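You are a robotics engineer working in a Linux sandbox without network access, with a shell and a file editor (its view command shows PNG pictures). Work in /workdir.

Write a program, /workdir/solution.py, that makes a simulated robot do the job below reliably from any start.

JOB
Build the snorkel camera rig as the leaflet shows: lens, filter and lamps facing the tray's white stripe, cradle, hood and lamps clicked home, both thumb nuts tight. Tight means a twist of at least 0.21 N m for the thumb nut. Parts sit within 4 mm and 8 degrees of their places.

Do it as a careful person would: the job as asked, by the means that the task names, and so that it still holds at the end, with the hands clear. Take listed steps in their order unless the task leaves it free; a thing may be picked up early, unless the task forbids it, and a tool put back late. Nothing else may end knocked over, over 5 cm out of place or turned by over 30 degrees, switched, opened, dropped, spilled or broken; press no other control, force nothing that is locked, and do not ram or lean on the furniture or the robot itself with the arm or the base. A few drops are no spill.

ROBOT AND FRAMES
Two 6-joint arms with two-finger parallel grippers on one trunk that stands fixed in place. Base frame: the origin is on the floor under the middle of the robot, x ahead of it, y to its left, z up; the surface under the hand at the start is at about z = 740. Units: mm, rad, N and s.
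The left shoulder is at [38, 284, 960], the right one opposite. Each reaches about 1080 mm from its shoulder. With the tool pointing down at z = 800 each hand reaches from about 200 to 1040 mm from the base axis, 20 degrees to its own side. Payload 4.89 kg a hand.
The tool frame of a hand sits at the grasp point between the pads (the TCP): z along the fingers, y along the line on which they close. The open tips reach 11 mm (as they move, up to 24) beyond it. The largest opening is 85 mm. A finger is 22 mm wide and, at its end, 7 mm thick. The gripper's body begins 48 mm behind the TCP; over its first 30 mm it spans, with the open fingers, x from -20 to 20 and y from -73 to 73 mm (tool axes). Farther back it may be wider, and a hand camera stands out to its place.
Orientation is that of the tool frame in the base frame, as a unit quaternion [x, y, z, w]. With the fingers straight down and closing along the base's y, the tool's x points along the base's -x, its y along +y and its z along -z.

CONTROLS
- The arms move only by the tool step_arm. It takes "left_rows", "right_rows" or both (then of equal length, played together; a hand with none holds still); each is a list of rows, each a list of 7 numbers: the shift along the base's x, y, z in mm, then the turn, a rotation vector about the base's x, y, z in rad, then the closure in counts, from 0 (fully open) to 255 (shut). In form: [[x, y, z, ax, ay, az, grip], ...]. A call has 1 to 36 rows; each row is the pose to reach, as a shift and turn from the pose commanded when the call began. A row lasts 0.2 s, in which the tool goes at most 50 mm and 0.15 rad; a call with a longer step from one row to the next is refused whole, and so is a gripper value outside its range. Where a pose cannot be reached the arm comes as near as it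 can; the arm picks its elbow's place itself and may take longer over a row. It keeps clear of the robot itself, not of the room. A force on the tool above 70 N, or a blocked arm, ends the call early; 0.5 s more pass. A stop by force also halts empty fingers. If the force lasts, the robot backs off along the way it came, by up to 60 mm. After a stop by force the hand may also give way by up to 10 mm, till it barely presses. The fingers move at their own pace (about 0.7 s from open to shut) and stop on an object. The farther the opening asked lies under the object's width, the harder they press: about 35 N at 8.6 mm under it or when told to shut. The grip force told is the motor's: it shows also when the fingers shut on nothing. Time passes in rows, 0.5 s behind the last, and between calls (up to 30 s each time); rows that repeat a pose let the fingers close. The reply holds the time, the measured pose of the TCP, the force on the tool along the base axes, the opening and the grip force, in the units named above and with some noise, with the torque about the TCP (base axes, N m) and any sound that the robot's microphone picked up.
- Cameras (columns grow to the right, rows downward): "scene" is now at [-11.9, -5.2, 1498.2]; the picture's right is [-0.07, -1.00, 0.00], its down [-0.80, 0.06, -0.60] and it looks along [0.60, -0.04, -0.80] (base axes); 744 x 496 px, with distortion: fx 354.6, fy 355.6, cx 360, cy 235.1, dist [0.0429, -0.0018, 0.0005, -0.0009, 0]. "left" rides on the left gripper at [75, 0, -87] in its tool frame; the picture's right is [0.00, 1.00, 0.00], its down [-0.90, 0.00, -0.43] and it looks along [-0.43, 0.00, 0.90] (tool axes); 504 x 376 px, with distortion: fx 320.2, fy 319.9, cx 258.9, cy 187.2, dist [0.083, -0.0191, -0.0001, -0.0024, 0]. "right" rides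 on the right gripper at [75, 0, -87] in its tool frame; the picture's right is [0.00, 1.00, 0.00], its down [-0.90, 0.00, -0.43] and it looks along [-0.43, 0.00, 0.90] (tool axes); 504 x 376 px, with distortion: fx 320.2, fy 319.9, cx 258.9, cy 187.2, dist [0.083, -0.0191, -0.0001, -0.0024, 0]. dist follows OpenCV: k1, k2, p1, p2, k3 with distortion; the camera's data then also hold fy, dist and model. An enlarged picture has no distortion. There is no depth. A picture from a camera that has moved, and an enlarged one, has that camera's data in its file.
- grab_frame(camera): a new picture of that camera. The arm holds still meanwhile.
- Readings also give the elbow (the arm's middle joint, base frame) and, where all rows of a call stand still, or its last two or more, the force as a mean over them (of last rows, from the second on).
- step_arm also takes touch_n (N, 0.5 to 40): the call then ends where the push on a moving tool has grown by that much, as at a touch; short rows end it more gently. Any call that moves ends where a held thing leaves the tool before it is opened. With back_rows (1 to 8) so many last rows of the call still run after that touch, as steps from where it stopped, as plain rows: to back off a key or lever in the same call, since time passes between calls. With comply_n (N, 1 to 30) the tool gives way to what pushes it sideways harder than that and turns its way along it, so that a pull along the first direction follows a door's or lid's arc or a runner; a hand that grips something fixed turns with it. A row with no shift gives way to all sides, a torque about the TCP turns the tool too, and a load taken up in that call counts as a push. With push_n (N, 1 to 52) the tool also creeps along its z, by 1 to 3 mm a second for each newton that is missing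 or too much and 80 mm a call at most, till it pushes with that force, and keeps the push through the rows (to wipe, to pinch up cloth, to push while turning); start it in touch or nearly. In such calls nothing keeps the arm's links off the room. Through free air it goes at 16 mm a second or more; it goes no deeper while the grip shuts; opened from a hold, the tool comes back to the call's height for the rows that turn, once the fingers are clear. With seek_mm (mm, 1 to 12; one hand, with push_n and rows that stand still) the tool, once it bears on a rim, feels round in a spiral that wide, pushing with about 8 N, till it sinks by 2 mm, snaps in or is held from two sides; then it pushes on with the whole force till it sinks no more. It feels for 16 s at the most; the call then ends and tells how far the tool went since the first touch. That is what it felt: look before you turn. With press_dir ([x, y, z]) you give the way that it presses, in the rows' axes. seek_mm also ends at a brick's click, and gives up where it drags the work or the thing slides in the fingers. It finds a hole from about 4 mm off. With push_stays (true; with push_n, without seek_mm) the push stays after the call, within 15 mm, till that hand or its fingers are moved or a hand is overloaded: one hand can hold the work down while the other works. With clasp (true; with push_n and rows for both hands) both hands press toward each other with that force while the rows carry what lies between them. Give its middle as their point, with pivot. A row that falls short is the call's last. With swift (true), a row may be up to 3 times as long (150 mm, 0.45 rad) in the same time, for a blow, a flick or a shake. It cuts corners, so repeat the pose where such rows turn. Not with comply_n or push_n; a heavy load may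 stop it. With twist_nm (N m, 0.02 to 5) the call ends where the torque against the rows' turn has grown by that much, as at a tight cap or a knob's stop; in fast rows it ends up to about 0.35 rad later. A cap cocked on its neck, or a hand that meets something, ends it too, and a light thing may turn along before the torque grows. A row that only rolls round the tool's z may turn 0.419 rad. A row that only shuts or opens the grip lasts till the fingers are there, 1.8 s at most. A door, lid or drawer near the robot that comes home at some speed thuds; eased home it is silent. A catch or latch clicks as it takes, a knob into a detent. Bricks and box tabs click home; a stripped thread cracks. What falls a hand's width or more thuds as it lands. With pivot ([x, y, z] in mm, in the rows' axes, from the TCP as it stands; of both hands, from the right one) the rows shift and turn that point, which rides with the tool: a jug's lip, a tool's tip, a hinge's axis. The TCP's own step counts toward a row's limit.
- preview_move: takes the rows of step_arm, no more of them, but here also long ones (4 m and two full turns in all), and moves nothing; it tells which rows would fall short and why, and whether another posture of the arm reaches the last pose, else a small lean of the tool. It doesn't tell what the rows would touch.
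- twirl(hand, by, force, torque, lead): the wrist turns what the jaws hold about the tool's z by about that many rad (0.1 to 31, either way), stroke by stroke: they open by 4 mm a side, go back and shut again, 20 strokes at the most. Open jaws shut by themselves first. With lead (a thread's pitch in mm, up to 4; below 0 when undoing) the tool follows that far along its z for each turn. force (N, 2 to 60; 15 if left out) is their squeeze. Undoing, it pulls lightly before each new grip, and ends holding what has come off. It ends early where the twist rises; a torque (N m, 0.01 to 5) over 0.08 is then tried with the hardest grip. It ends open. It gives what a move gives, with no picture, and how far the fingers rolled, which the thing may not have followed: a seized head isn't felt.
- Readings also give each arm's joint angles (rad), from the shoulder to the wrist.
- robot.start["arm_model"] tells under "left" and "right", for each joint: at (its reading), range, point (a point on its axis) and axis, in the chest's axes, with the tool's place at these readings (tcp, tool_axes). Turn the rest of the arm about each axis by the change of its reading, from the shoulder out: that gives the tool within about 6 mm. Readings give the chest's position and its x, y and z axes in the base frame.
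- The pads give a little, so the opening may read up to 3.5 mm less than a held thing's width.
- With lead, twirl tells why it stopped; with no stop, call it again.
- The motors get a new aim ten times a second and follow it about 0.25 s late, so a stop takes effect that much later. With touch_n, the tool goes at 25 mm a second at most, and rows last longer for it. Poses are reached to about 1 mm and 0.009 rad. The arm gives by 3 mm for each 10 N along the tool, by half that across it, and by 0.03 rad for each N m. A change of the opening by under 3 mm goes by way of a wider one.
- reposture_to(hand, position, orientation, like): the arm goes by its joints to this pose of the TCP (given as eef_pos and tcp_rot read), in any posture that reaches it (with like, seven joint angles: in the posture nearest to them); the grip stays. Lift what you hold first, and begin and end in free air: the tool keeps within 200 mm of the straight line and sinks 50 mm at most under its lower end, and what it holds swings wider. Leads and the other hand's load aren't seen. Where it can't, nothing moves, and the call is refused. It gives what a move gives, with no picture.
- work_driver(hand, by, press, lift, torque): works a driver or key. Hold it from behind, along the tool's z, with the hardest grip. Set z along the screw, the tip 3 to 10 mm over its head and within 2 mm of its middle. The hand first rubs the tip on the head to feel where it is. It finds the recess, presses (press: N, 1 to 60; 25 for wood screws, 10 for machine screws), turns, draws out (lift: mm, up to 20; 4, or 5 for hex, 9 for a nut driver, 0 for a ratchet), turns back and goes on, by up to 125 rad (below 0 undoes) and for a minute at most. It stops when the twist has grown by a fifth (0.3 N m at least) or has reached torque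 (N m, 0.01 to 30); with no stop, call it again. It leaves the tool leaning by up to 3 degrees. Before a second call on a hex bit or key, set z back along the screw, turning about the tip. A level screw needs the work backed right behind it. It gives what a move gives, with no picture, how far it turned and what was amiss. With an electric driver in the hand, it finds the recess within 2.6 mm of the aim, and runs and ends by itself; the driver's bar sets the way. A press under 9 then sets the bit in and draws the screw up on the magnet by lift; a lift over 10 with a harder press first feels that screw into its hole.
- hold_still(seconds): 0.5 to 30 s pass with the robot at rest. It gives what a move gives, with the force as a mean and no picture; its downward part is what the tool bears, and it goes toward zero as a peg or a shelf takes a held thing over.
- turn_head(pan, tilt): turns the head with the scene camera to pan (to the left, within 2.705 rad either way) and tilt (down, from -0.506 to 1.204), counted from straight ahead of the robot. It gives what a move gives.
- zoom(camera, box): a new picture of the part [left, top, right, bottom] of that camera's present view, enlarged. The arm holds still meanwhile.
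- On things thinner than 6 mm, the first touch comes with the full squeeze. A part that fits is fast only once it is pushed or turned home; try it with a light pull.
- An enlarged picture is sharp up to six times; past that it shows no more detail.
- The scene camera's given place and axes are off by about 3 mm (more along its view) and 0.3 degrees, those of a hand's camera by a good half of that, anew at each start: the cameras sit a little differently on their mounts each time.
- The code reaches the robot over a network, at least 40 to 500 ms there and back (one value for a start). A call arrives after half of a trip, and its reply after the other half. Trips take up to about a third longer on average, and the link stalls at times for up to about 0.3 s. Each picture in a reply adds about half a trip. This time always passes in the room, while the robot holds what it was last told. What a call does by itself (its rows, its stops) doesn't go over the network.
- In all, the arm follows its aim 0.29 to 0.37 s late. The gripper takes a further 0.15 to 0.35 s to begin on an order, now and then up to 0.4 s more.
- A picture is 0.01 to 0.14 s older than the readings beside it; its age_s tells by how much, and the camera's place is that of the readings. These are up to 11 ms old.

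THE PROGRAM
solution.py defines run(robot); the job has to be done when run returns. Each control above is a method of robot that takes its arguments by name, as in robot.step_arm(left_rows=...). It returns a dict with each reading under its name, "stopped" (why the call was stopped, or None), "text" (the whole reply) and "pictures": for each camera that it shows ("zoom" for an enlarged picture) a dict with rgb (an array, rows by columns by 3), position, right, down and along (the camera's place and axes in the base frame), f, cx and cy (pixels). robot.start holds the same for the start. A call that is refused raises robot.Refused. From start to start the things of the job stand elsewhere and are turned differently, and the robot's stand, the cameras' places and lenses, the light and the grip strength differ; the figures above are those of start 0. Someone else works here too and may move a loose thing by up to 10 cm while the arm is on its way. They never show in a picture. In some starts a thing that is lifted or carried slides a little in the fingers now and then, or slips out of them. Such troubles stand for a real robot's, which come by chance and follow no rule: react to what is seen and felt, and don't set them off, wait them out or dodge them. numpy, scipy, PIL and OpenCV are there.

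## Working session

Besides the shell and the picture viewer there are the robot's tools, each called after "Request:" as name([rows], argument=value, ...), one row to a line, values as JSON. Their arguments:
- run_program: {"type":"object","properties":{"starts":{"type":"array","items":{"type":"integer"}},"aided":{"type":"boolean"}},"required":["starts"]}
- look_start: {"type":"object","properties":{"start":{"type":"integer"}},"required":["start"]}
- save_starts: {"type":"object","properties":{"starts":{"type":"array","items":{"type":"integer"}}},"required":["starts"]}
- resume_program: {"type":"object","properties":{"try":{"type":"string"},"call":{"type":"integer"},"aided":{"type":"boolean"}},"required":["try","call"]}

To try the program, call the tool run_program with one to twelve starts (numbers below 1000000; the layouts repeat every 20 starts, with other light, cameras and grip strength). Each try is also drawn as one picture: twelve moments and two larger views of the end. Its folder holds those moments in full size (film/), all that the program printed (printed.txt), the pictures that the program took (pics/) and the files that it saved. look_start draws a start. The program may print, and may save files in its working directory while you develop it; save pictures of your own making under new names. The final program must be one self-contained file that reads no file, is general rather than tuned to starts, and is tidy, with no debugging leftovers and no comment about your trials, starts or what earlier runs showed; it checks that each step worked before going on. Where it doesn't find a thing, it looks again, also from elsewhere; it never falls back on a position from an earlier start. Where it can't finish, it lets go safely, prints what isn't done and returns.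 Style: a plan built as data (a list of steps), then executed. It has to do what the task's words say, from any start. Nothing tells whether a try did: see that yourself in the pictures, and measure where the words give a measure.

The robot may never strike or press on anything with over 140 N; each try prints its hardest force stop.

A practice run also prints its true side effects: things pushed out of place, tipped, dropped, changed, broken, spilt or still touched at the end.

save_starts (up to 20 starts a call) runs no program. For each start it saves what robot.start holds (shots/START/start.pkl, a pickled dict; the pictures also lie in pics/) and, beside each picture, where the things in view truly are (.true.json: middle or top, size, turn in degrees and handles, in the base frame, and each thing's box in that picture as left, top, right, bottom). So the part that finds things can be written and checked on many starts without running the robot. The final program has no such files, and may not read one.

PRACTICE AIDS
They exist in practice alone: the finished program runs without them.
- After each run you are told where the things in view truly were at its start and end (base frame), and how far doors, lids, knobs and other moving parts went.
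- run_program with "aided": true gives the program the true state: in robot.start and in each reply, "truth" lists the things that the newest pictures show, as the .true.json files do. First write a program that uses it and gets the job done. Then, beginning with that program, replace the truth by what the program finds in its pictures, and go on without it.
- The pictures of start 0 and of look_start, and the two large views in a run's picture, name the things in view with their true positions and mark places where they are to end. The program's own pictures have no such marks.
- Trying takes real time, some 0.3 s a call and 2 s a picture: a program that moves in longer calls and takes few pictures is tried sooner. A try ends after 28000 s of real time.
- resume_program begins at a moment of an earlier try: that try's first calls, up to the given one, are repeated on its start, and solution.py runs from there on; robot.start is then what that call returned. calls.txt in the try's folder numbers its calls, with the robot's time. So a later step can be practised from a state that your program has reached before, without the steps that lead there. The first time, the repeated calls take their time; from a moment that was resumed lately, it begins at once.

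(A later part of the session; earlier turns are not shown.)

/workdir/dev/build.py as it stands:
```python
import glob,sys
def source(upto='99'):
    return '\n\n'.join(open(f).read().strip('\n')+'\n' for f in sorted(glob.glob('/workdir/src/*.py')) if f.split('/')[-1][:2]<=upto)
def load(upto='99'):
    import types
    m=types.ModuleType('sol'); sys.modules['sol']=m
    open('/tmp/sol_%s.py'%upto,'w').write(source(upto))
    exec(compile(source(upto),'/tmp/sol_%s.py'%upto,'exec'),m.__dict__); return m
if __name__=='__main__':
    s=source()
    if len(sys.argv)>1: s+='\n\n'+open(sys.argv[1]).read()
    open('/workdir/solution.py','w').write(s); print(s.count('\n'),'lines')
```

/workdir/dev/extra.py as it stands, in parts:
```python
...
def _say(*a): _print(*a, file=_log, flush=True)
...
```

```bash
cd /workdir; cat src/60_sight.py
```

```text
# ----------------------------------------------------------------------------
# Looking
# ----------------------------------------------------------------------------

LEVEL_MOVE = np.array([1, 1, 0, 0, 0, 0.02])
SLIDE = frame((0, 0, 0), Z, X, Y)   # the pads' plane, as the xy-plane of a frame in the tool
MOUNT_DOUBT = [2, 2, 2, 0.004, 0.004, 0.004]
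POSTURE_DOUBT = [0.3, 0.3, 0.3, 0.0015, 0.0015, 0.0015]    # how far an arm stands off its readings


def distance_moved(shape, A, B):
    return norm(apply(A, shape.corners) - apply(B, shape.corners)).max()


class Sight:
    def __init__(self, link, world, hands):
        self.link, self.world, self.hands = link, world, hands
        self.scene_mount = np.eye(4)
        self.table_colour = {}

    def colours(self, camera, view, others):
        """The view's colours, less the pixels of the robot and of these other things."""
        view.blockers = [(thing.shape, thing.place) for thing in others]
        uv = grid(*[np.linspace(0, n - 1, 40) for n in view.size])
        points = view.at_height(uv, self.world.level)
        bare = (self.world.inland(points) > 10) & ~view.blocked(points)
        if bare.sum() > 150 or camera not in self.table_colour:
            self.table_colour[camera] = np.median(np.log(sample(view.rgb, uv[bare] if bare.any() else uv) + 12), 0)
        colours = Colours(view, self.table_colour[camera])
        for shape, T in view.fixtures + view.blockers:
            colours.cover(shape, T)
        return colours

    def search(self, colours, thing, shape):
        """Where a thing stands, anywhere on the table in this view; None if it doesn't show."""
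        if thing is self.world.leaflet:
            foot = colours.foot_of_print(self.world.level)
            facing = pose(foot, -np.pi / 2 * Z) @ pose(-shape.low[1] * Y)
            return best(colours.judge(shape, [trace(colours.view, shape, facing, 70, 0.5)]))
        turn = 0 if SAME.get(thing.kind) is ALL_ROUND else np.pi
        judged = []
        for spot in colours.spots(shape, self.world.level + shape.middle[2], 4 if turn else 8):
            T = pose((*spot[:2], self.world.level))
            if self.world.inland(T[None, :3, 3])[0] > -10:
                judged += colours.judge(shape, colours.guesses(shape, T, max(12, 0.6 * shape.radius), turn))
        return best(judged)

    def survey(self):
        """Finds all that stands on the table with the scene camera."""
        world = self.world
        for hand in self.hands:
            hand.park()
        self.link.call("turn_head", pan=0.0, tilt=0.92)
        quarters = itertools.product([(-0.8, 0.02), (-0.02, 0.8)], [(-0.55, 0.0), (-0.04, 0.51)])
        view = View(stitch([self.link.zoom("scene", *zip(*quarter)) for quarter in quarters]), self.scene_mount)
        colours = self.colours("scene", view, [])
        for hand in self.hands:
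            posture = Posture(hand.side, hand.place)
            colours.open[view.shadow(posture.shoulder + posture.limbs)] = 0
        rim = colours.rim_of_table()
        world.outline = ConvexHull(view.at_height(rim, world.level)[:, :2]).equations
        table = cv2.fillConvexPoly(np.zeros_like(colours.open), rim, 1)

        shapes = {thing: world.whole(thing) for thing in world.carried_by(None)}
        for stayed in (True, False, False):
            for thing, shape in list(shapes.items()):
                if stayed:
                    place = best(colours.judge(shape, [] if thing.place is None else [thing.place]))
                else:
                    place, thing.studied = self.search(colours, thing, shape), False
                thing.put(place)
                if place is not None:
                    colours.cover(shape, place)
                    view.blockers.append((shapes.pop(thing), place))
                if thing is world.leaflet and (place is not None or not stayed):
                    colours.open &= table
        return view

    def sweep(self, thing):
        """Looks for a thing with the hands' cameras, all over the table."""
        world, shape = self.world, self.world.whole(thing)
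        for hand in self.hands:
            for x, y in ((450, 130), (450, 420), (720, 420), (950, 380), (720, 130), (950, 130)):
                target = np.array([x, y * SIDES[hand.side], world.level])
                if self.face(hand, target, 420, Posture(hand.side, tool_pose(target, 0)).swing, -0.1):
                    others = world.known(thing, *world.carried_by(thing))
                    thing.put(self.search(self.colours(hand.side, hand.look(), others), thing, shape))
                    if thing.place is not None:
                        return
        raise Trouble(f"no {thing.kind} is to be seen")

    def face(self, hand, target, distance, yaw, tilt=0.0):
        """Takes a hand's camera to where it faces the target; tells whether there is such a place."""
        goal = hand.space.vantage(target, distance, yaw, tilt, *hand.bulk)
        if goal is not None:
            self.make_way(hand)
            hand.travel(goal)
        return goal is not None

    def make_way(self, hand):
        for other in self.hands:
            if other is not hand:
                other.park()

    def locate(self, hand, thing, turn=0.2):
        """Finds a thing on the table in a new view of the hand's camera; gives that view."""
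        view, shape = hand.look(), self.world.whole(thing)
        colours = self.colours(hand.side, view, self.world.known(thing, *self.world.carried_by(thing)))
        turn = 0 if SAME.get(thing.kind) is ALL_ROUND else turn
        place = best(colours.judge(shape, colours.guesses(shape, thing.place, 20, turn)))
        if place is None:
            place, thing.studied = self.search(colours, thing, shape), False
        thing.put(None if place is None else settle(view, shape, place, LEVEL_MOVE, (0.6, 0.35))[0])
        if place is None:
            raise Trouble(f"the {thing.kind} is not where it was")
        return view

    def locate_part(self, hand, part):
        """The same for a part, which may be in the stand."""
        view = self.locate(hand, part.carrier or part)
        if part.carrier:
            view.blockers = [(thing.shape, thing.place) for thing in self.world.known(part)]
            part.put(settle(view, part.shape, part.place, (1, 1, 0, 0.02, 0.02, 0.03), (1.2, 0.7, 0.4))[0], part.carrier)

    def study(self, part):
        """Looks at a part's front or back, which tells for sure which way it faces."""
        hand = self.nearer_hand(part.place)
        swing = Posture(hand.side, tool_pose(part.place[:3, 3], 0)).swing
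        yaw = swing + wrap(2 * (heading(part.place) + np.pi / 2 - swing)) / 2
        if self.face(hand, apply(part.place, part.shape.middle), 230, yaw, -0.3):
            self.locate(hand, part, np.pi)
        part.studied = True

    def nearer_hand(self, T):
        return min(self.hands, key=lambda hand: abs(T[1, 3] - 420 * SIDES[hand.side]))

    def gauge(self, hand):
        """Finds how a hand's camera sits, from its fingers and the tray seen from all round; gives the tray's pose."""
        tray, views = self.world.tray, []
        for yaw, tilt, distance in ((-1.9, 0.1, 280), (0, -0.35, 330), (1.9, 0.1, 280)):
            swing = Posture(hand.side, tool_pose(tray.place[:3, 3], 0)).swing
            if self.face(hand, tray.place[:3, 3] + 50 * Z, distance, swing + yaw, tilt):
                views.append(self.locate(hand, tray, 0.1))
        fingers, pads = hand.look(), {side: pad(hand.width, side) for side in (-1, 1)}
        fingers.fixtures = []

        def unpack(x):
            return pose(x[:3], x[3:6]), tray.place @ pose(x[6:9], x[9] * Z)

        def sightings(x):
            mount, place = unpack(x)
            return ([(view, tray.shape, inverse(view.told @ mount @ pose(*error)) @ place)
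                     for view, error in zip(views, x[11:].reshape(-1, 2, 3))]
                    + 3 * [(fingers, pads[side], inverse(LENS_MOUNT @ mount) @ pose(side * x[10] * Y)) for side in pads])

        x, found = fit(sightings, MOUNT_DOUBT + [3, 3, 2, 0.02, 0.15] + POSTURE_DOUBT * len(views), (3.5, 2.5, 1.6, 1, 0.6, 0.4, 0.3))
        if found < 0.5:
            raise Trouble(f"the views of the {hand.side} camera don't agree")
        hand.mount, place = unpack(x)
        return place

    def calibrate(self, scene):
        """Brings the three cameras and both arms into one frame."""
        world, tray = self.world, self.world.tray
        first, places = tray.place, [self.gauge(hand) for hand in self.hands]
        place = np.mean(places, 0)
        place = pose(place[:3, 3], heading(place) * Z)
        for hand, seen in zip(self.hands, places):
            hand.offset = (place - seen)[:3, 3]
        error = (place - first)[:3, 3] * (norm((place - first)[:3, 3]) < 25 or Z)
        self.scene_mount = inverse(scene.told) @ shifted(scene.camera, error)
        for thing in world.carried_by(None):
            if thing.place is not None:
                thing.put(shifted(thing.place, error))
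        tray.put(place)
        world.level, tray.doubt = place[2, 3], 0

    def refit(self, view, thing, sigma, spreads):
        """A known thing's pose as this view shows it, and the share of its edges found."""
        view.blockers = [(other.shape, other.place) for other in self.world.known(thing) if other.kind != "hood"]
        return settle(view, thing.shape, thing.place, sigma, spreads)

    def measure_tray(self, hand):
        """Finds the tray anew from above; gives the view."""
        tray = self.world.tray
        if not self.face(hand, tray.place[:3, 3] + 50 * Z, 290, np.arctan2(*hand.place[1::-1, 1]) - np.pi / 2):
            raise Trouble("the tray can't be looked at")
        view = hand.look()
        place, found = self.refit(view, tray, 3 * LEVEL_MOVE, (2.5, 1.6, 1.0, 0.6, 0.4))
        if found < 0.55:
            view = self.locate(hand, tray)
            place, found = self.refit(view, tray, LEVEL_MOVE, (1.0, 0.6, 0.4))
        tray.put(place)
        return view

    def aim(self, hand, holder):
        """The tray's pose as a hand sees it from over a seat, or that which the seat's holder implies; None if it has moved."""
        view, tray = hand.look(), self.world.tray
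        place, found = self.refit(view, tray, (0.6, 0.6, 0.4, 0, 0, 0.003), (1.6, 1.0, 0.6, 0.4))
        if found < 0.3:
            return None
        if holder:
            seen, found = self.refit(view, holder, (0.7, 0.7, 0, 0, 0, 0.01), (1.2, 0.8, 0.5, 0.35))
            if found > 0.4:
                return seen @ inverse(holder.local)
        return place

    def is_seated(self, view, part):
        place, found = self.refit(view, part, (1, 1, 1, 0, 0, 0.02), (1.6, 1.0, 0.6))
        return found > 0.3 and distance_moved(part.shape, place, part.place) < 4

    def measure_hold(self, hand):
        """Finds how the held part sits between the fingers."""
        part = hand.held
        view = hand.look(apply(part.place, part.shape.corners))
        pads = hand.place @ SLIDE
        loose, firm = (5, 5, 0.5, 0.01, 0.01, 0.15), (0.4, 0.3, 0.2, 0.005, 0.005, 0.005)
        starts = [part.place] + self.colours(hand.side, view, []).guesses(part.shape, part.place, 14, 0.6, pads)
        slipped = [settle(view, part.shape, T, loose, (1.6, 0.9, 0.5, 0.3), pads) for T in starts]
        stayed = settle(view, part.shape, part.place, firm, (0.9, 0.5, 0.3), pads)
        place, found = max([stayed] + slipped, key=lambda option: option[1] - min(0.03 * distance_moved(part.shape, option[0], part.place), 0.12))
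        if found < 0.3:
            raise Trouble(f"the {part.kind} doesn't show in the {hand.side} hand")
        part.put(place, hand)
```

```bash
cd /workdir; cat src/70_work.py src/80_plan.py; cat dev/extra.py
```

```text
# ----------------------------------------------------------------------------
# Handling the parts
# ----------------------------------------------------------------------------

OVER_RIM = 18.0     # how far over its first rim a part is brought before it is lined up
BY_RELAY = 25.0     # the effort that is counted for setting a part down on the way
TIGHT = 0.3         # N m


@dataclass(frozen=True)
class Step:
    kind: str
    seats: tuple    # in the tray's frame; every part faces the same way as the tray
    rims: tuple     # heights at which the part may catch on its way down
    finish: str     # "rest", "click" or "screw"
    holder: str = ""    # the mounted part that has the seat, if it has play on the tray


@dataclass
class Choice:
    effort: float
    hand: Hand = None
    grasp: Grasp = None
    place: np.ndarray = None    # the part's pose, of those that are the same to it, that the grasp refers to


def least(choices):
    return min(choices, key=lambda choice: choice.effort, default=Choice(np.inf))


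class Builder:
    def __init__(self, robot):
        self.link, self.world = Link(robot), World()
        self.hands = [Hand(self.link, self.world, side) for side in SIDES]
        self.sight = Sight(self.link, self.world, self.hands)

    # Choosing

    def reaches(self, part, place, rise=0.0, seating=False):
        """For each hand and grasp, the handiest way to work at the part when it has this pose."""
        choices = {}
        for hand in self.hands:
            space = Space(hand.side, self.world, part)
            for grasp in GRASPS[part.kind]:
                if grasp.seats or not seating:
                    openings = (grasp.parting, grasp.width) if seating else (grasp.opening,)
                    effort, turned = handiest(space, part.kind, place, inverse(grasp.tool), rise, openings)
                    if effort < np.inf:
                        choices[hand, grasp] = Choice(effort + grasp.cost, hand, grasp, turned)
        return choices

    def seatings(self, part, step, seat):
        return self.reaches(part, self.world.tray.place @ pose(seat), step.rims[0] - seat[2] + OVER_RIM, True)

    @staticmethod
    def direct(picks, seatings):
        return least(replace(picks[key], effort=picks[key].effort + seatings[key].effort) for key in picks if key in seatings)

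    def choose(self, step, seats):
        """Which part goes to which seat next, and how it is picked up."""
        parts = self.world.loose(step.kind)
        for part in parts:
            if part.place is None:
                self.sight.sweep(part.carrier or part)
        picks = {part: self.reaches(part, part.place) for part in parts}
        seatings = {seat: self.seatings(parts[0], step, seat) for seat in seats}
        ways = {(part, seat): self.direct(picks[part], seatings[seat]) for part in parts for seat in seats}
        pairs = min((list(zip(order, seats)) for order in itertools.permutations(parts)),
                    key=lambda pairs: sum(min(ways[pair].effort, BY_RELAY) for pair in pairs))
        part, seat = min(pairs, key=lambda pair: ways[pair].effort)
        return part, seat, ways[part, seat], picks[part], seatings[seat]

    def stopovers(self, part):
        """Where a part can be set down: in its slot of the stand, or upright on free spots of the table."""
        if part.kind in SLOTS:
            return [] if self.world.stand.place is None else [self.world.stand.place @ SLOTS[part.kind]]
        spots = [pose(spot) for spot in self.world.free_spots(part, 5)]
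        turns = [0.0] if SAME.get(part.kind) is ALL_ROUND else np.arange(8) * np.pi / 4
        return [spot @ pose(turn=turn * Z) for spot in spots for turn in turns]

    def relay(self, part, picks, seatings):
        """Moves a part to where it can be picked up for its seat."""
        options = []
        for place in self.stopovers(part) if part.carrier is None else []:
            there = self.reaches(part, place)
            pick = self.direct(picks, there)
            options.append((pick.effort + self.direct(there, seatings).effort, pick, place))
        effort, pick, place = min(options, key=lambda option: option[0], default=(np.inf, None, None))
        if effort == np.inf:
            raise Trouble(f"there is no way to bring the {part.kind} to its seat")
        self.pick(part, pick)
        self.set_down(pick.hand, [place])

    # Picking up and setting down

    def pick(self, part, choice):
        hand, grasp = choice.hand, choice.grasp
        load = (part.shape, inverse(grasp.tool))
        part.put(choice.place, part.carrier)
        above = Space(hand.side, self.world, part).hover(part.place @ grasp.tool, 0, grasp.opening, load)
        self.sight.make_way(hand)
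        hand.opening = grasp.opening
        hand.travel(above)
        self.sight.locate_part(hand, part)
        goal = part.place @ grasp.tool
        if (norm(part.place[:3, 3] - choice.place[:3, 3]) > 20
                or Space(hand.side, self.world, part).effort(goal, 0, [grasp.opening], load) == np.inf):
            raise Trouble(f"the {part.kind} has moved")

        hand.go(shifted(goal, (above[2, 3] - goal[2, 3]) * Z))
        hand.move(goal, 10, touch_n=7)
        if hand.place[2, 3] > goal[2, 3] + 3:
            (part.carrier or part).put(None)
            raise Trouble(f"the fingers met something on their way down to the {part.kind}")
        hand.follow([goal])
        hand.grip(0)
        if not max(grasp.width - 5, grasp.width / 2) < hand.width < grasp.width + 3:
            (part.carrier or part).put(None)
            hand.grip(grasp.opening)
            raise Trouble(f"the fingers did not close on the {part.kind}")
        # The pads centre the part between them and square it up.
        off = inverse(hand.place) @ goal
        part.put(hand.place @ pose(off[:3, 3] * (1, 0, 1), turn_between(np.eye(4), off) * Y) @ load[1], hand)
        hand.grasp = grasp
        hand.rise(30)

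    def bring(self, hand, places, rise):
        """Carries the held part to a hover over the handiest of these poses, and sees how it is held; gives that pose."""
        part, space = hand.held, hand.space
        effort, place = min((handiest(space, part.kind, place, part.local, rise, [hand.grasp.parting]) for place in places),
                            key=lambda option: option[0], default=(np.inf, None))
        if effort == np.inf:
            raise Trouble(f"the {hand.side} hand can't put the {part.kind} there")
        hand.travel(space.hover(place @ inverse(part.local), rise, *hand.bulk))
        self.sight.measure_hold(hand)
        return place

    def let_go(self, hand, place, carrier=None):
        hand.held.doubt = 0 if carrier else Thing.doubt
        hand.held.put(place, carrier)
        hand.grip(hand.grasp.parting)

    def set_down(self, hand, places):
        stand = self.world.stand if hand.held.kind in SLOTS else None
        place = self.bring(hand, places, 0)
        self.link.heard = ""
        self.lower(hand, place, [stand.shape.high[2]] if stand else [])
        self.let_go(hand, place, stand)
        hand.rise(30)

    # Seating

    def lower(self, hand, place, rims):
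        """Lowers the held part towards a pose until it bears on something other than a rim."""
        part, goal, seat = hand.held, place @ inverse(hand.held.local), place[2, 3]
        rims = [self.world.level + rim for rim in rims]
        hand.go(shifted(goal, (hand.place[2, 3] - goal[2, 3]) * Z))
        ends = [rim + above for rim in rims for above in (7, 3)] + [seat - 4]
        while True:
            heights = [part.place[2, 3]]
            end = max([end for end in ends if end < heights[0] - 2.5], default=seat - 4)
            while heights[-1] > end:
                slow = any(-4 < heights[-1] - rim < 7 for rim in rims + [seat])
                heights.append(max(heights[-1] - (2 if slow else 5), end))
            if not hand.follow([shifted(goal, (height - seat) * Z) for height in heights[1:]], touch_n=5) and end > seat:
                continue
            caught = [rim for rim in rims if abs(rim - part.place[2, 3]) < 2.3]
            if not caught or "snap" in self.link.heard:
                return
            rims.remove(caught[0])
            hand.press(6, seek_mm=2.5)
            if not seat + 1.5 < part.place[2, 3] < caught[0] - 2.3:
                return
            goal = shifted(goal, (part.place - place)[:3, 3] * (1, 1, 0))

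    def rest(self, hand, place):
        return abs(hand.held.place[2, 3] - place[2, 3]) < 2.3

    def click(self, hand, place):
        for force in (10, 20):
            if "snap" not in self.link.heard and hand.held.place[2, 3] < place[2, 3] + 17:
                hand.press(force)
        return "snap" in self.link.heard or (self.rest(hand, place) and hand.tug())

    def screw(self, hand, place):
        nut = hand.held
        if nut.place[2, 3] > place[2, 3] + 12:
            return False
        hand.press(4)
        on_axis = shifted(place, (nut.place[2, 3] - place[2, 3]) * Z) @ hand.grasp.tool
        self.let_go(hand, nut.place, self.world.tray)
        hand.centre(on_axis, 0.4)
        for _ in range(4):
            stopped = self.link.call("twirl", hand=hand.side, by=22, force=15, torque=TIGHT, lead=1.0)["stopped"]
            hand.opening = max(hand.width, hand.grasp.parting)
            if stopped and "torque" in stopped:
                return True
        raise Trouble("the nut does not get tight")

    def seat(self, hand, step, seat):
        """Puts the held part on its seat and lets go."""
        part, tray, rise = hand.held, self.world.tray, step.rims[0] - seat[2] + OVER_RIM
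        holder = next((thing for thing in self.world.carried_by(tray) if thing.kind == step.holder), None)
        for _ in range(3):
            local = inverse(tray.place) @ self.bring(hand, [tray.place @ pose(seat)], rise)
            seen = self.sight.aim(hand, holder)
            if seen is not None:
                self.link.heard = ""
                self.lower(hand, seen @ local, step.rims)
                if getattr(self, step.finish)(hand, seen @ local):
                    if hand.held:
                        self.let_go(hand, part.place, tray)
                    part.local = local
                    hand.rise(30)
                    return
                hand.rise(rise - part.place[2, 3] + (seen @ local)[2, 3])
            self.sight.measure_tray(hand)
        raise Trouble(f"the {part.kind} does not go onto its seat")

    # The steps

    def prepare(self):
        scene = self.sight.survey()
        for thing in (self.world.leaflet, self.world.tray):
            if thing.place is None:
                self.sight.sweep(thing)
        self.sight.calibrate(scene)

    def free_seats(self, step):
        taken = [part.local[:3, 3] for part in self.world.carried_by(self.world.tray) if part.kind == step.kind]
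        return [seat for seat in step.seats if all(norm(seat - place) > 20 for place in taken)]

    def mount(self, step):
        """Mounts one part of this step."""
        for part in self.world.loose(step.kind):
            if part.kind not in SAME and part.carrier is None and part.place is not None and not part.studied:
                self.sight.study(part)
        part, seat, choice, picks, seatings = self.choose(step, self.free_seats(step))
        if choice.effort > BY_RELAY:
            self.relay(part, picks, seatings)
            return
        self.pick(part, choice)
        self.seat(choice.hand, step, seat)
        if not self.sight.is_seated(self.sight.measure_tray(choice.hand), part):
            print(f"the {part.kind} doesn't show at its seat")

    def recover(self):
        """Gets the hands free and clear, and looks for whatever is lost."""
        for hand in self.hands:
            hand.rise()
            if hand.held:
                self.set_down(hand, self.stopovers(hand.held))
        if len(self.world.known()) < len(self.world.things):
            self.sight.survey()
            if self.world.tray.place is None:
                self.sight.sweep(self.world.tray)
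            self.sight.measure_tray(self.sight.nearer_hand(self.world.tray.place))

    def do(self, step):
        troubles = 0
        for _ in range(12):
            if not self.free_seats(step):
                return
            try:
                if troubles:
                    self.recover()
                self.mount(step)
                troubles = 0
            except Trouble as trouble:
                print(f"{step.kind}: {trouble}")
                troubles += 1
        if self.free_seats(step):
            raise Trouble(f"giving up on the {step.kind}")

    def withdraw(self):
        for hand in self.hands:
            with suppress(Trouble):
                hand.rise()
                if hand.held:
                    self.set_down(hand, self.stopovers(hand.held))
            with suppress(Trouble):
                hand.park()
# ----------------------------------------------------------------------------
# The plan, in the leaflet's order
# ----------------------------------------------------------------------------

def on_posts(kind, height, finish="rest"):
    return Step(kind, tuple((x, 0, height) for x in both(POST_X)), tuple(rim for rim in POST_RIMS if rim > height), finish)


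POST_RIMS = (POST_TOP, 136.0)   # the post's end, and the shoulder under its thread
PLAN = [
    Step("cradle", ((0, 0, DECK),), (18.6,), "click"),
    Step("camera", ((-6.5, 0, 24),), (38,), "rest"),
    Step("insert", ((32.3, 0, 24),), (38,), "rest"),
    Step("hood", ((0, 0, 24),), (66, 38), "click"),
    Step("filter", ((RAIL_X, -26.4, 29),), (72.7, 66), "rest", holder="hood"),
    on_posts("weight", DECK),
    on_posts("grip", 26),
    Step("bar", ((0, 0, 98),), POST_RIMS, "rest"),
    on_posts("float", 108),
    on_posts("nut", 136, "screw"),
    on_posts("lamp", 155, "click"),
]


def run(robot):
    builder, left = Builder(robot), list(PLAN)
    try:
        builder.prepare()
        while left:
            builder.do(left[0])
            print("done:", left.pop(0).kind)
    except Trouble as trouble:
        print(f"stopped: {trouble}. Not done: {', '.join(step.kind for step in left)}")
    finally:
        builder.withdraw()
import sys as _sys, pickle as _pickle, time as _time, traceback as _tb
_log = open('log.txt', 'w'); _B = []; _n = [0]; _print = print
def _say(*a): _print(*a, file=_log, flush=True)
def print(*a): _say('###', *a); _print(*a) if not str(a[0]).startswith('done') else None
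def _r(v, n=1): return np.round(np.asarray(v, float), n).tolist()
_call = Link.call
def _call2(self, control, **k):
    r = _call(self, control, **k); _n[0] += 1
    if control in ('step_arm', 'twirl', 'hold_still'):
        s = k.get('hand') or ('left' if 'left_rows' in k else 'right'); h = [x for x in _B[0].hands if x.side == s][0]
        o = {a: b for a, b in k.items() if not a.endswith('rows') and a not in ('press_dir', 'hand')}
        ex = {a: b for a, b in r.items() if a in ('heard', 'fingers rolled', 'strokes') or 'first touch' in a}
        t = _B[0].world.tray.place; part = ''
        known = ('clock', 'left', 'right', 'chest', 'head ', 'heard', 'stopped', 'the left tool went', 'the right tool went'); odd = [l for l in r['text'].split('\n') if l and not l.startswith(known)]
        if odd: _say('   ??', odd)
        if h.held and t is not None: part = '%s@%s' % (h.held.kind, _r((inverse(t) @ h.held.place)[:3, 3], 2))
        _say('  %d %.0fs %s n%d' % (_n[0], r['clock'], s[0], len(k.get(s + '_rows', []))), _r(r[s + '_eef_pos']), 'F', _r(r[s + '_ft_force'], 0), 'w', r[s + '_gripper_width'], part, o or '', 'TOUCH' if 'as much as was asked' in (r['stopped'] or '') else (r['stopped'] or '')[:200], ex or '')
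    return r
Link.call = _call2
_look = Hand.look; _why = ['']
def _look2(self, points=None):
    v = _look(self, points); W = self.world
    st = [(t.kind, t.place, getattr(t.carrier, 'kind', getattr(t.carrier, 'side', None))) for t in W.things]
    _pickle.dump(dict(why=_why[0], side=self.side, rgb=v.rgb.astype(np.uint8), f=v.f, centre=v.centre, told=v.told, mount=self.mount, offset=self.offset, tool=self.place, width=self.width, things=st, level=W.level, outline=W.outline, truth=self.link.readings.get('truth')), open('v%04d.pkl' % _n[0], 'wb'))
    _say('  %d look %s bias' % (_n[0], _why[0]), _r(self.biases[-1])); return v
Hand.look = _look2
_settle = settle; _quiet = [0]
def settle(view, shape, T, sigma, spreads, about=None):
    P, f = _settle(view, shape, T, sigma, spreads, about)
    if not _quiet[0]:
        A = T if about is None else about
        _say('     settle', [k for k, s in SHAPES.items() if s is shape], 'd', _r(A[:3, :3].T @ (P - T)[:3, 3], 2), _r(A[:3, :3].T @ turn_between(T, P), 3), 'share %.2f' % f, 's', sigma[0])
    return P, f
def _wrap(cls, name, quiet=0):
    f = getattr(cls, name)
    def g(self, *a, **k):
        d = [getattr(x, 'kind', getattr(x, 'side', '')) for x in a if isinstance(x, (Thing, Hand, Step))]
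        _why[0] = name; _quiet[0] += quiet
        if cls is not Colours: _say('>', name, *d, *['%s tilt %.0f effort %.1f' % (x.hand.side, np.degrees(np.arcsin(x.grasp.tool[2, 0])), x.effort) for x in a if isinstance(x, Choice)])
        try: r = f(self, *a, **k)
        finally: _quiet[0] -= quiet
        if name == 'survey': _say('   ', [(t.kind, None if t.place is None else _r([*t.place[:3, 3], np.degrees(heading(t.place))], 0)) for t in self.world.things])
        if name == 'calibrate': _say('   ', [_r(h.offset, 2) + _r(h.mount[:3, 3], 2) + _r(turn_between(np.eye(4), h.mount), 4) for h in self.hands], _r(self.world.tray.place[:3, 3], 2))
        if name == 'locate': _say('    at', _r([*a[1].place[:3, 3], np.degrees(heading(a[1].place))]))
        return r
    setattr(cls, name, g)
for _m in 'survey sweep locate study calibrate measure_tray aim is_seated measure_hold'.split(): _wrap(Sight, _m)
for _m in 'pick relay set_down seat recover withdraw'.split(): _wrap(Builder, _m)
_wrap(Colours, 'judge', 1)
_init = Builder.__init__
def _init2(self, robot): _init(self, robot); _B.append(self)
Builder.__init__ = _init2
_run = run
def run(robot):
    t = _time.time()
    try: _run(robot)
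    except BaseException: _say(_tb.format_exc()); raise
    finally: _say('real %.0f s' % (_time.time() - t))
```

```bash
cd /workdir; export OMP_NUM_THREADS=1 OPENBLAS_NUM_THREADS=1
python - <<'E'
s=open('dev/extra.py').read()
if 'resource' not in s:
    s=s.replace("import sys as _sys,","import resource as _res, sys as _sys,")
    s=s.replace("_say('>', name, *d,","_say('>', name, *d, '[%dMB cpu %.0f]' % (_res.getrusage(0).ru_maxrss/1024, _time.process_time()),")
    open('dev/extra.py','w').write(s)
E
python dev/build.py dev/extra.py; free -m; df -h /workdir | tail -1; du -sh runs; ps aux --sort=-rss | head -5
```

```text
1678 lines
               total        used        free      shared  buff/cache   available
Mem:            3987         251        3836          13          47        3736
Swap:              0           0           0
/dev/vda        252G  2.5G   79G   4% /
1021M	runs
USER       PID %CPU %MEM    VSZ   RSS TTY      STAT START   TIME COMMAND
root         1  0.1  0.2  62648 11680 ?        S<Ll 18:06   0:33 /process_api --firecracker-init --addr 0.0.0.0:2024 --max-ws-buffer-size 32768 --block-local-connections --log-vsock-port 5002 --control-vsock-port 5001 --listen-vsock-port 2024 --tcp-readiness-only --auth-required
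agent      438  0.0  0.1   5960  4968 ?        Ss   18:06   0:00 bash /dev/fd/3
agent     4913  0.0  0.1   7112  4200 ?        R    23:05   0:00 ps aux --sort=-rss
```

Request:
run_program(starts=[0,3], aided=true)

```text
start 0: the program ran to its end; ended at 1255 s after 430 calls; force stops 0; side effects: none; picture: runs/023_start0/film.png
truly, at the start (base frame, mm): camera tray middle [569.0, 10.0, 822.0], turned -90.0 degrees; snorkel camera middle [882.0, 264.0, 761.0], turned -18.0 degrees; anti-fog insert middle [663.0, 387.0, 766.0], turned -107.0 degrees; dive filter middle [626.0, 398.0, 775.0], turned -107.0 degrees; bridge bar middle [691.0, -87.0, 745.0], turned -88.0 degrees; trim weight middle [416.0, -406.0, 746.0], turned -162.0 degrees; hand grip middle [772.0, -408.0, 776.0], turned 144.0 degrees; foam float middle [484.0, -263.0, 754.0], turned -165.0 degrees; trim weight middle [359.0, -12.0, 746.0], turned 68.0 degrees; hand grip middle [546.0, -232.0, 776.0], turned -2.0 degrees; foam float middle [696.0, -317.0, 754.0], turned 93.0 degrees; housing cradle middle [621.0, 223.0, 752.0], turned -148.0 degrees; housing hood middle [435.0, 108.0, 771.0], turned -44.0 degrees; thumb nut middle [461.0, -189.0, 747.0], turned -73.0 degrees; dive lamp middle [751.0, -238.0, 761.0], turned 163.0 degrees; thumb nut middle [613.0, -257.0, 747.0], turned 23.0 degrees
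truly, at the end (base frame, mm): camera tray middle [569.0, 10.0, 822.0], turned -90.0 degrees; snorkel camera middle [569.0, 17.0, 785.0], turned -90.0 degrees; anti-fog insert middle [569.0, -21.0, 784.0], turned -90.0 degrees; dive filter middle [543.0, 16.0, 799.0], turned -91.0 degrees; bridge bar middle [570.0, 11.0, 843.0], turned -90.0 degrees; trim weight middle [569.0, 129.0, 760.0], turned -72.0 degrees; hand grip middle [570.0, 128.0, 802.0], turned -159.0 degrees; foam float middle [570.0, 128.0, 862.0], turned 149.0 degrees; trim weight middle [569.0, -108.0, 760.0], turned -53.0 degrees; hand grip middle [569.0, -108.0, 802.0], turned -34.0 degrees; foam float middle [570.0, -108.0, 862.0], turned 168.0 degrees; housing cradle middle [569.0, 10.0, 766.0], turned -90.0 degrees; housing hood middle [565.0, 10.0, 795.0], turned -90.0 degrees; thumb nut middle [569.0, 128.0, 883.0], turned -73.0 degrees; dive lamp middle [567.0, 128.0, 917.0], turned -90.0 degrees; thumb nut middle [569.0, -108.0, 883.0], turned 12.0 degrees
cradle: the fingers met something on their way down to the cradle
the grip doesn't show at its seat
the nut doesn't show at its seat

start 3: the program ran to its end; ended at 1314 s after 458 calls; force stops 0; side effects: none; picture: runs/023_start3/film.png
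truly, at the start (base frame, mm): camera tray middle [651.0, -140.0, 822.0], turned 10.0 degrees; snorkel camera middle [705.0, 13.0, 761.0], turned -88.0 degrees; anti-fog insert middle [738.0, 220.0, 766.0], turned -67.0 degrees; dive filter middle [703.0, 205.0, 775.0], turned -67.0 degrees; bridge bar middle [430.0, 24.0, 745.0], turned -96.0 degrees; trim weight middle [653.0, -341.0, 746.0], turned -87.0 degrees; hand grip middle [587.0, -317.0, 776.0], turned -112.0 degrees; foam float middle [811.0, -364.0, 754.0], turned 137.0 degrees; trim weight middle [727.0, -410.0, 746.0], turned 172.0 degrees; hand grip middle [837.0, -439.0, 776.0], turned 103.0 degrees; foam float middle [777.0, 8.0, 754.0], turned 170.0 degrees; housing cradle middle [531.0, -10.0, 752.0], turned -154.0 degrees; housing hood middle [453.0, 347.0, 771.0], turned 169.0 degrees; thumb nut middle [686.0, -261.0, 747.0], turned 34.0 degrees; dive lamp middle [594.0, -414.0, 761.0], turned 97.0 degrees; thumb nut middle [417.0, -340.0, 747.0], turned 5.0 degrees
truly, at the end (base frame, mm): camera tray middle [651.0, -140.0, 822.0], turned 10.0 degrees; snorkel camera middle [645.0, -141.0, 785.0], turned 10.0 degrees; anti-fog insert middle [683.0, -134.0, 784.0], turned 10.0 degrees; dive filter middle [649.0, -167.0, 799.0], turned 10.0 degrees; bridge bar middle [652.0, -139.0, 843.0], turned -170.0 degrees; trim weight middle [767.0, -119.0, 760.0], turned -131.0 degrees; hand grip middle [535.0, -161.0, 802.0], turned -118.0 degrees; foam float middle [768.0, -118.0, 862.0], turned 146.0 degrees; trim weight middle [535.0, -160.0, 760.0], turned 138.0 degrees; hand grip middle [767.0, -118.0, 802.0], turned 112.0 degrees; foam float middle [535.0, -161.0, 862.0], turned -174.0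 degrees; housing cradle middle [651.0, -140.0, 766.0], turned 10.0 degrees; housing hood middle [652.0, -143.0, 795.0], turned 10.0 degrees; thumb nut middle [767.0, -119.0, 883.0], turned 25.0 degrees; dive lamp middle [768.0, -121.0, 917.0], turned 10.0 degrees; thumb nut middle [535.0, -161.0, 883.0], turned 9.0 degrees
cradle: the fingers met something on their way down to the cradle
filter: the fingers met something on their way down to the filter
```

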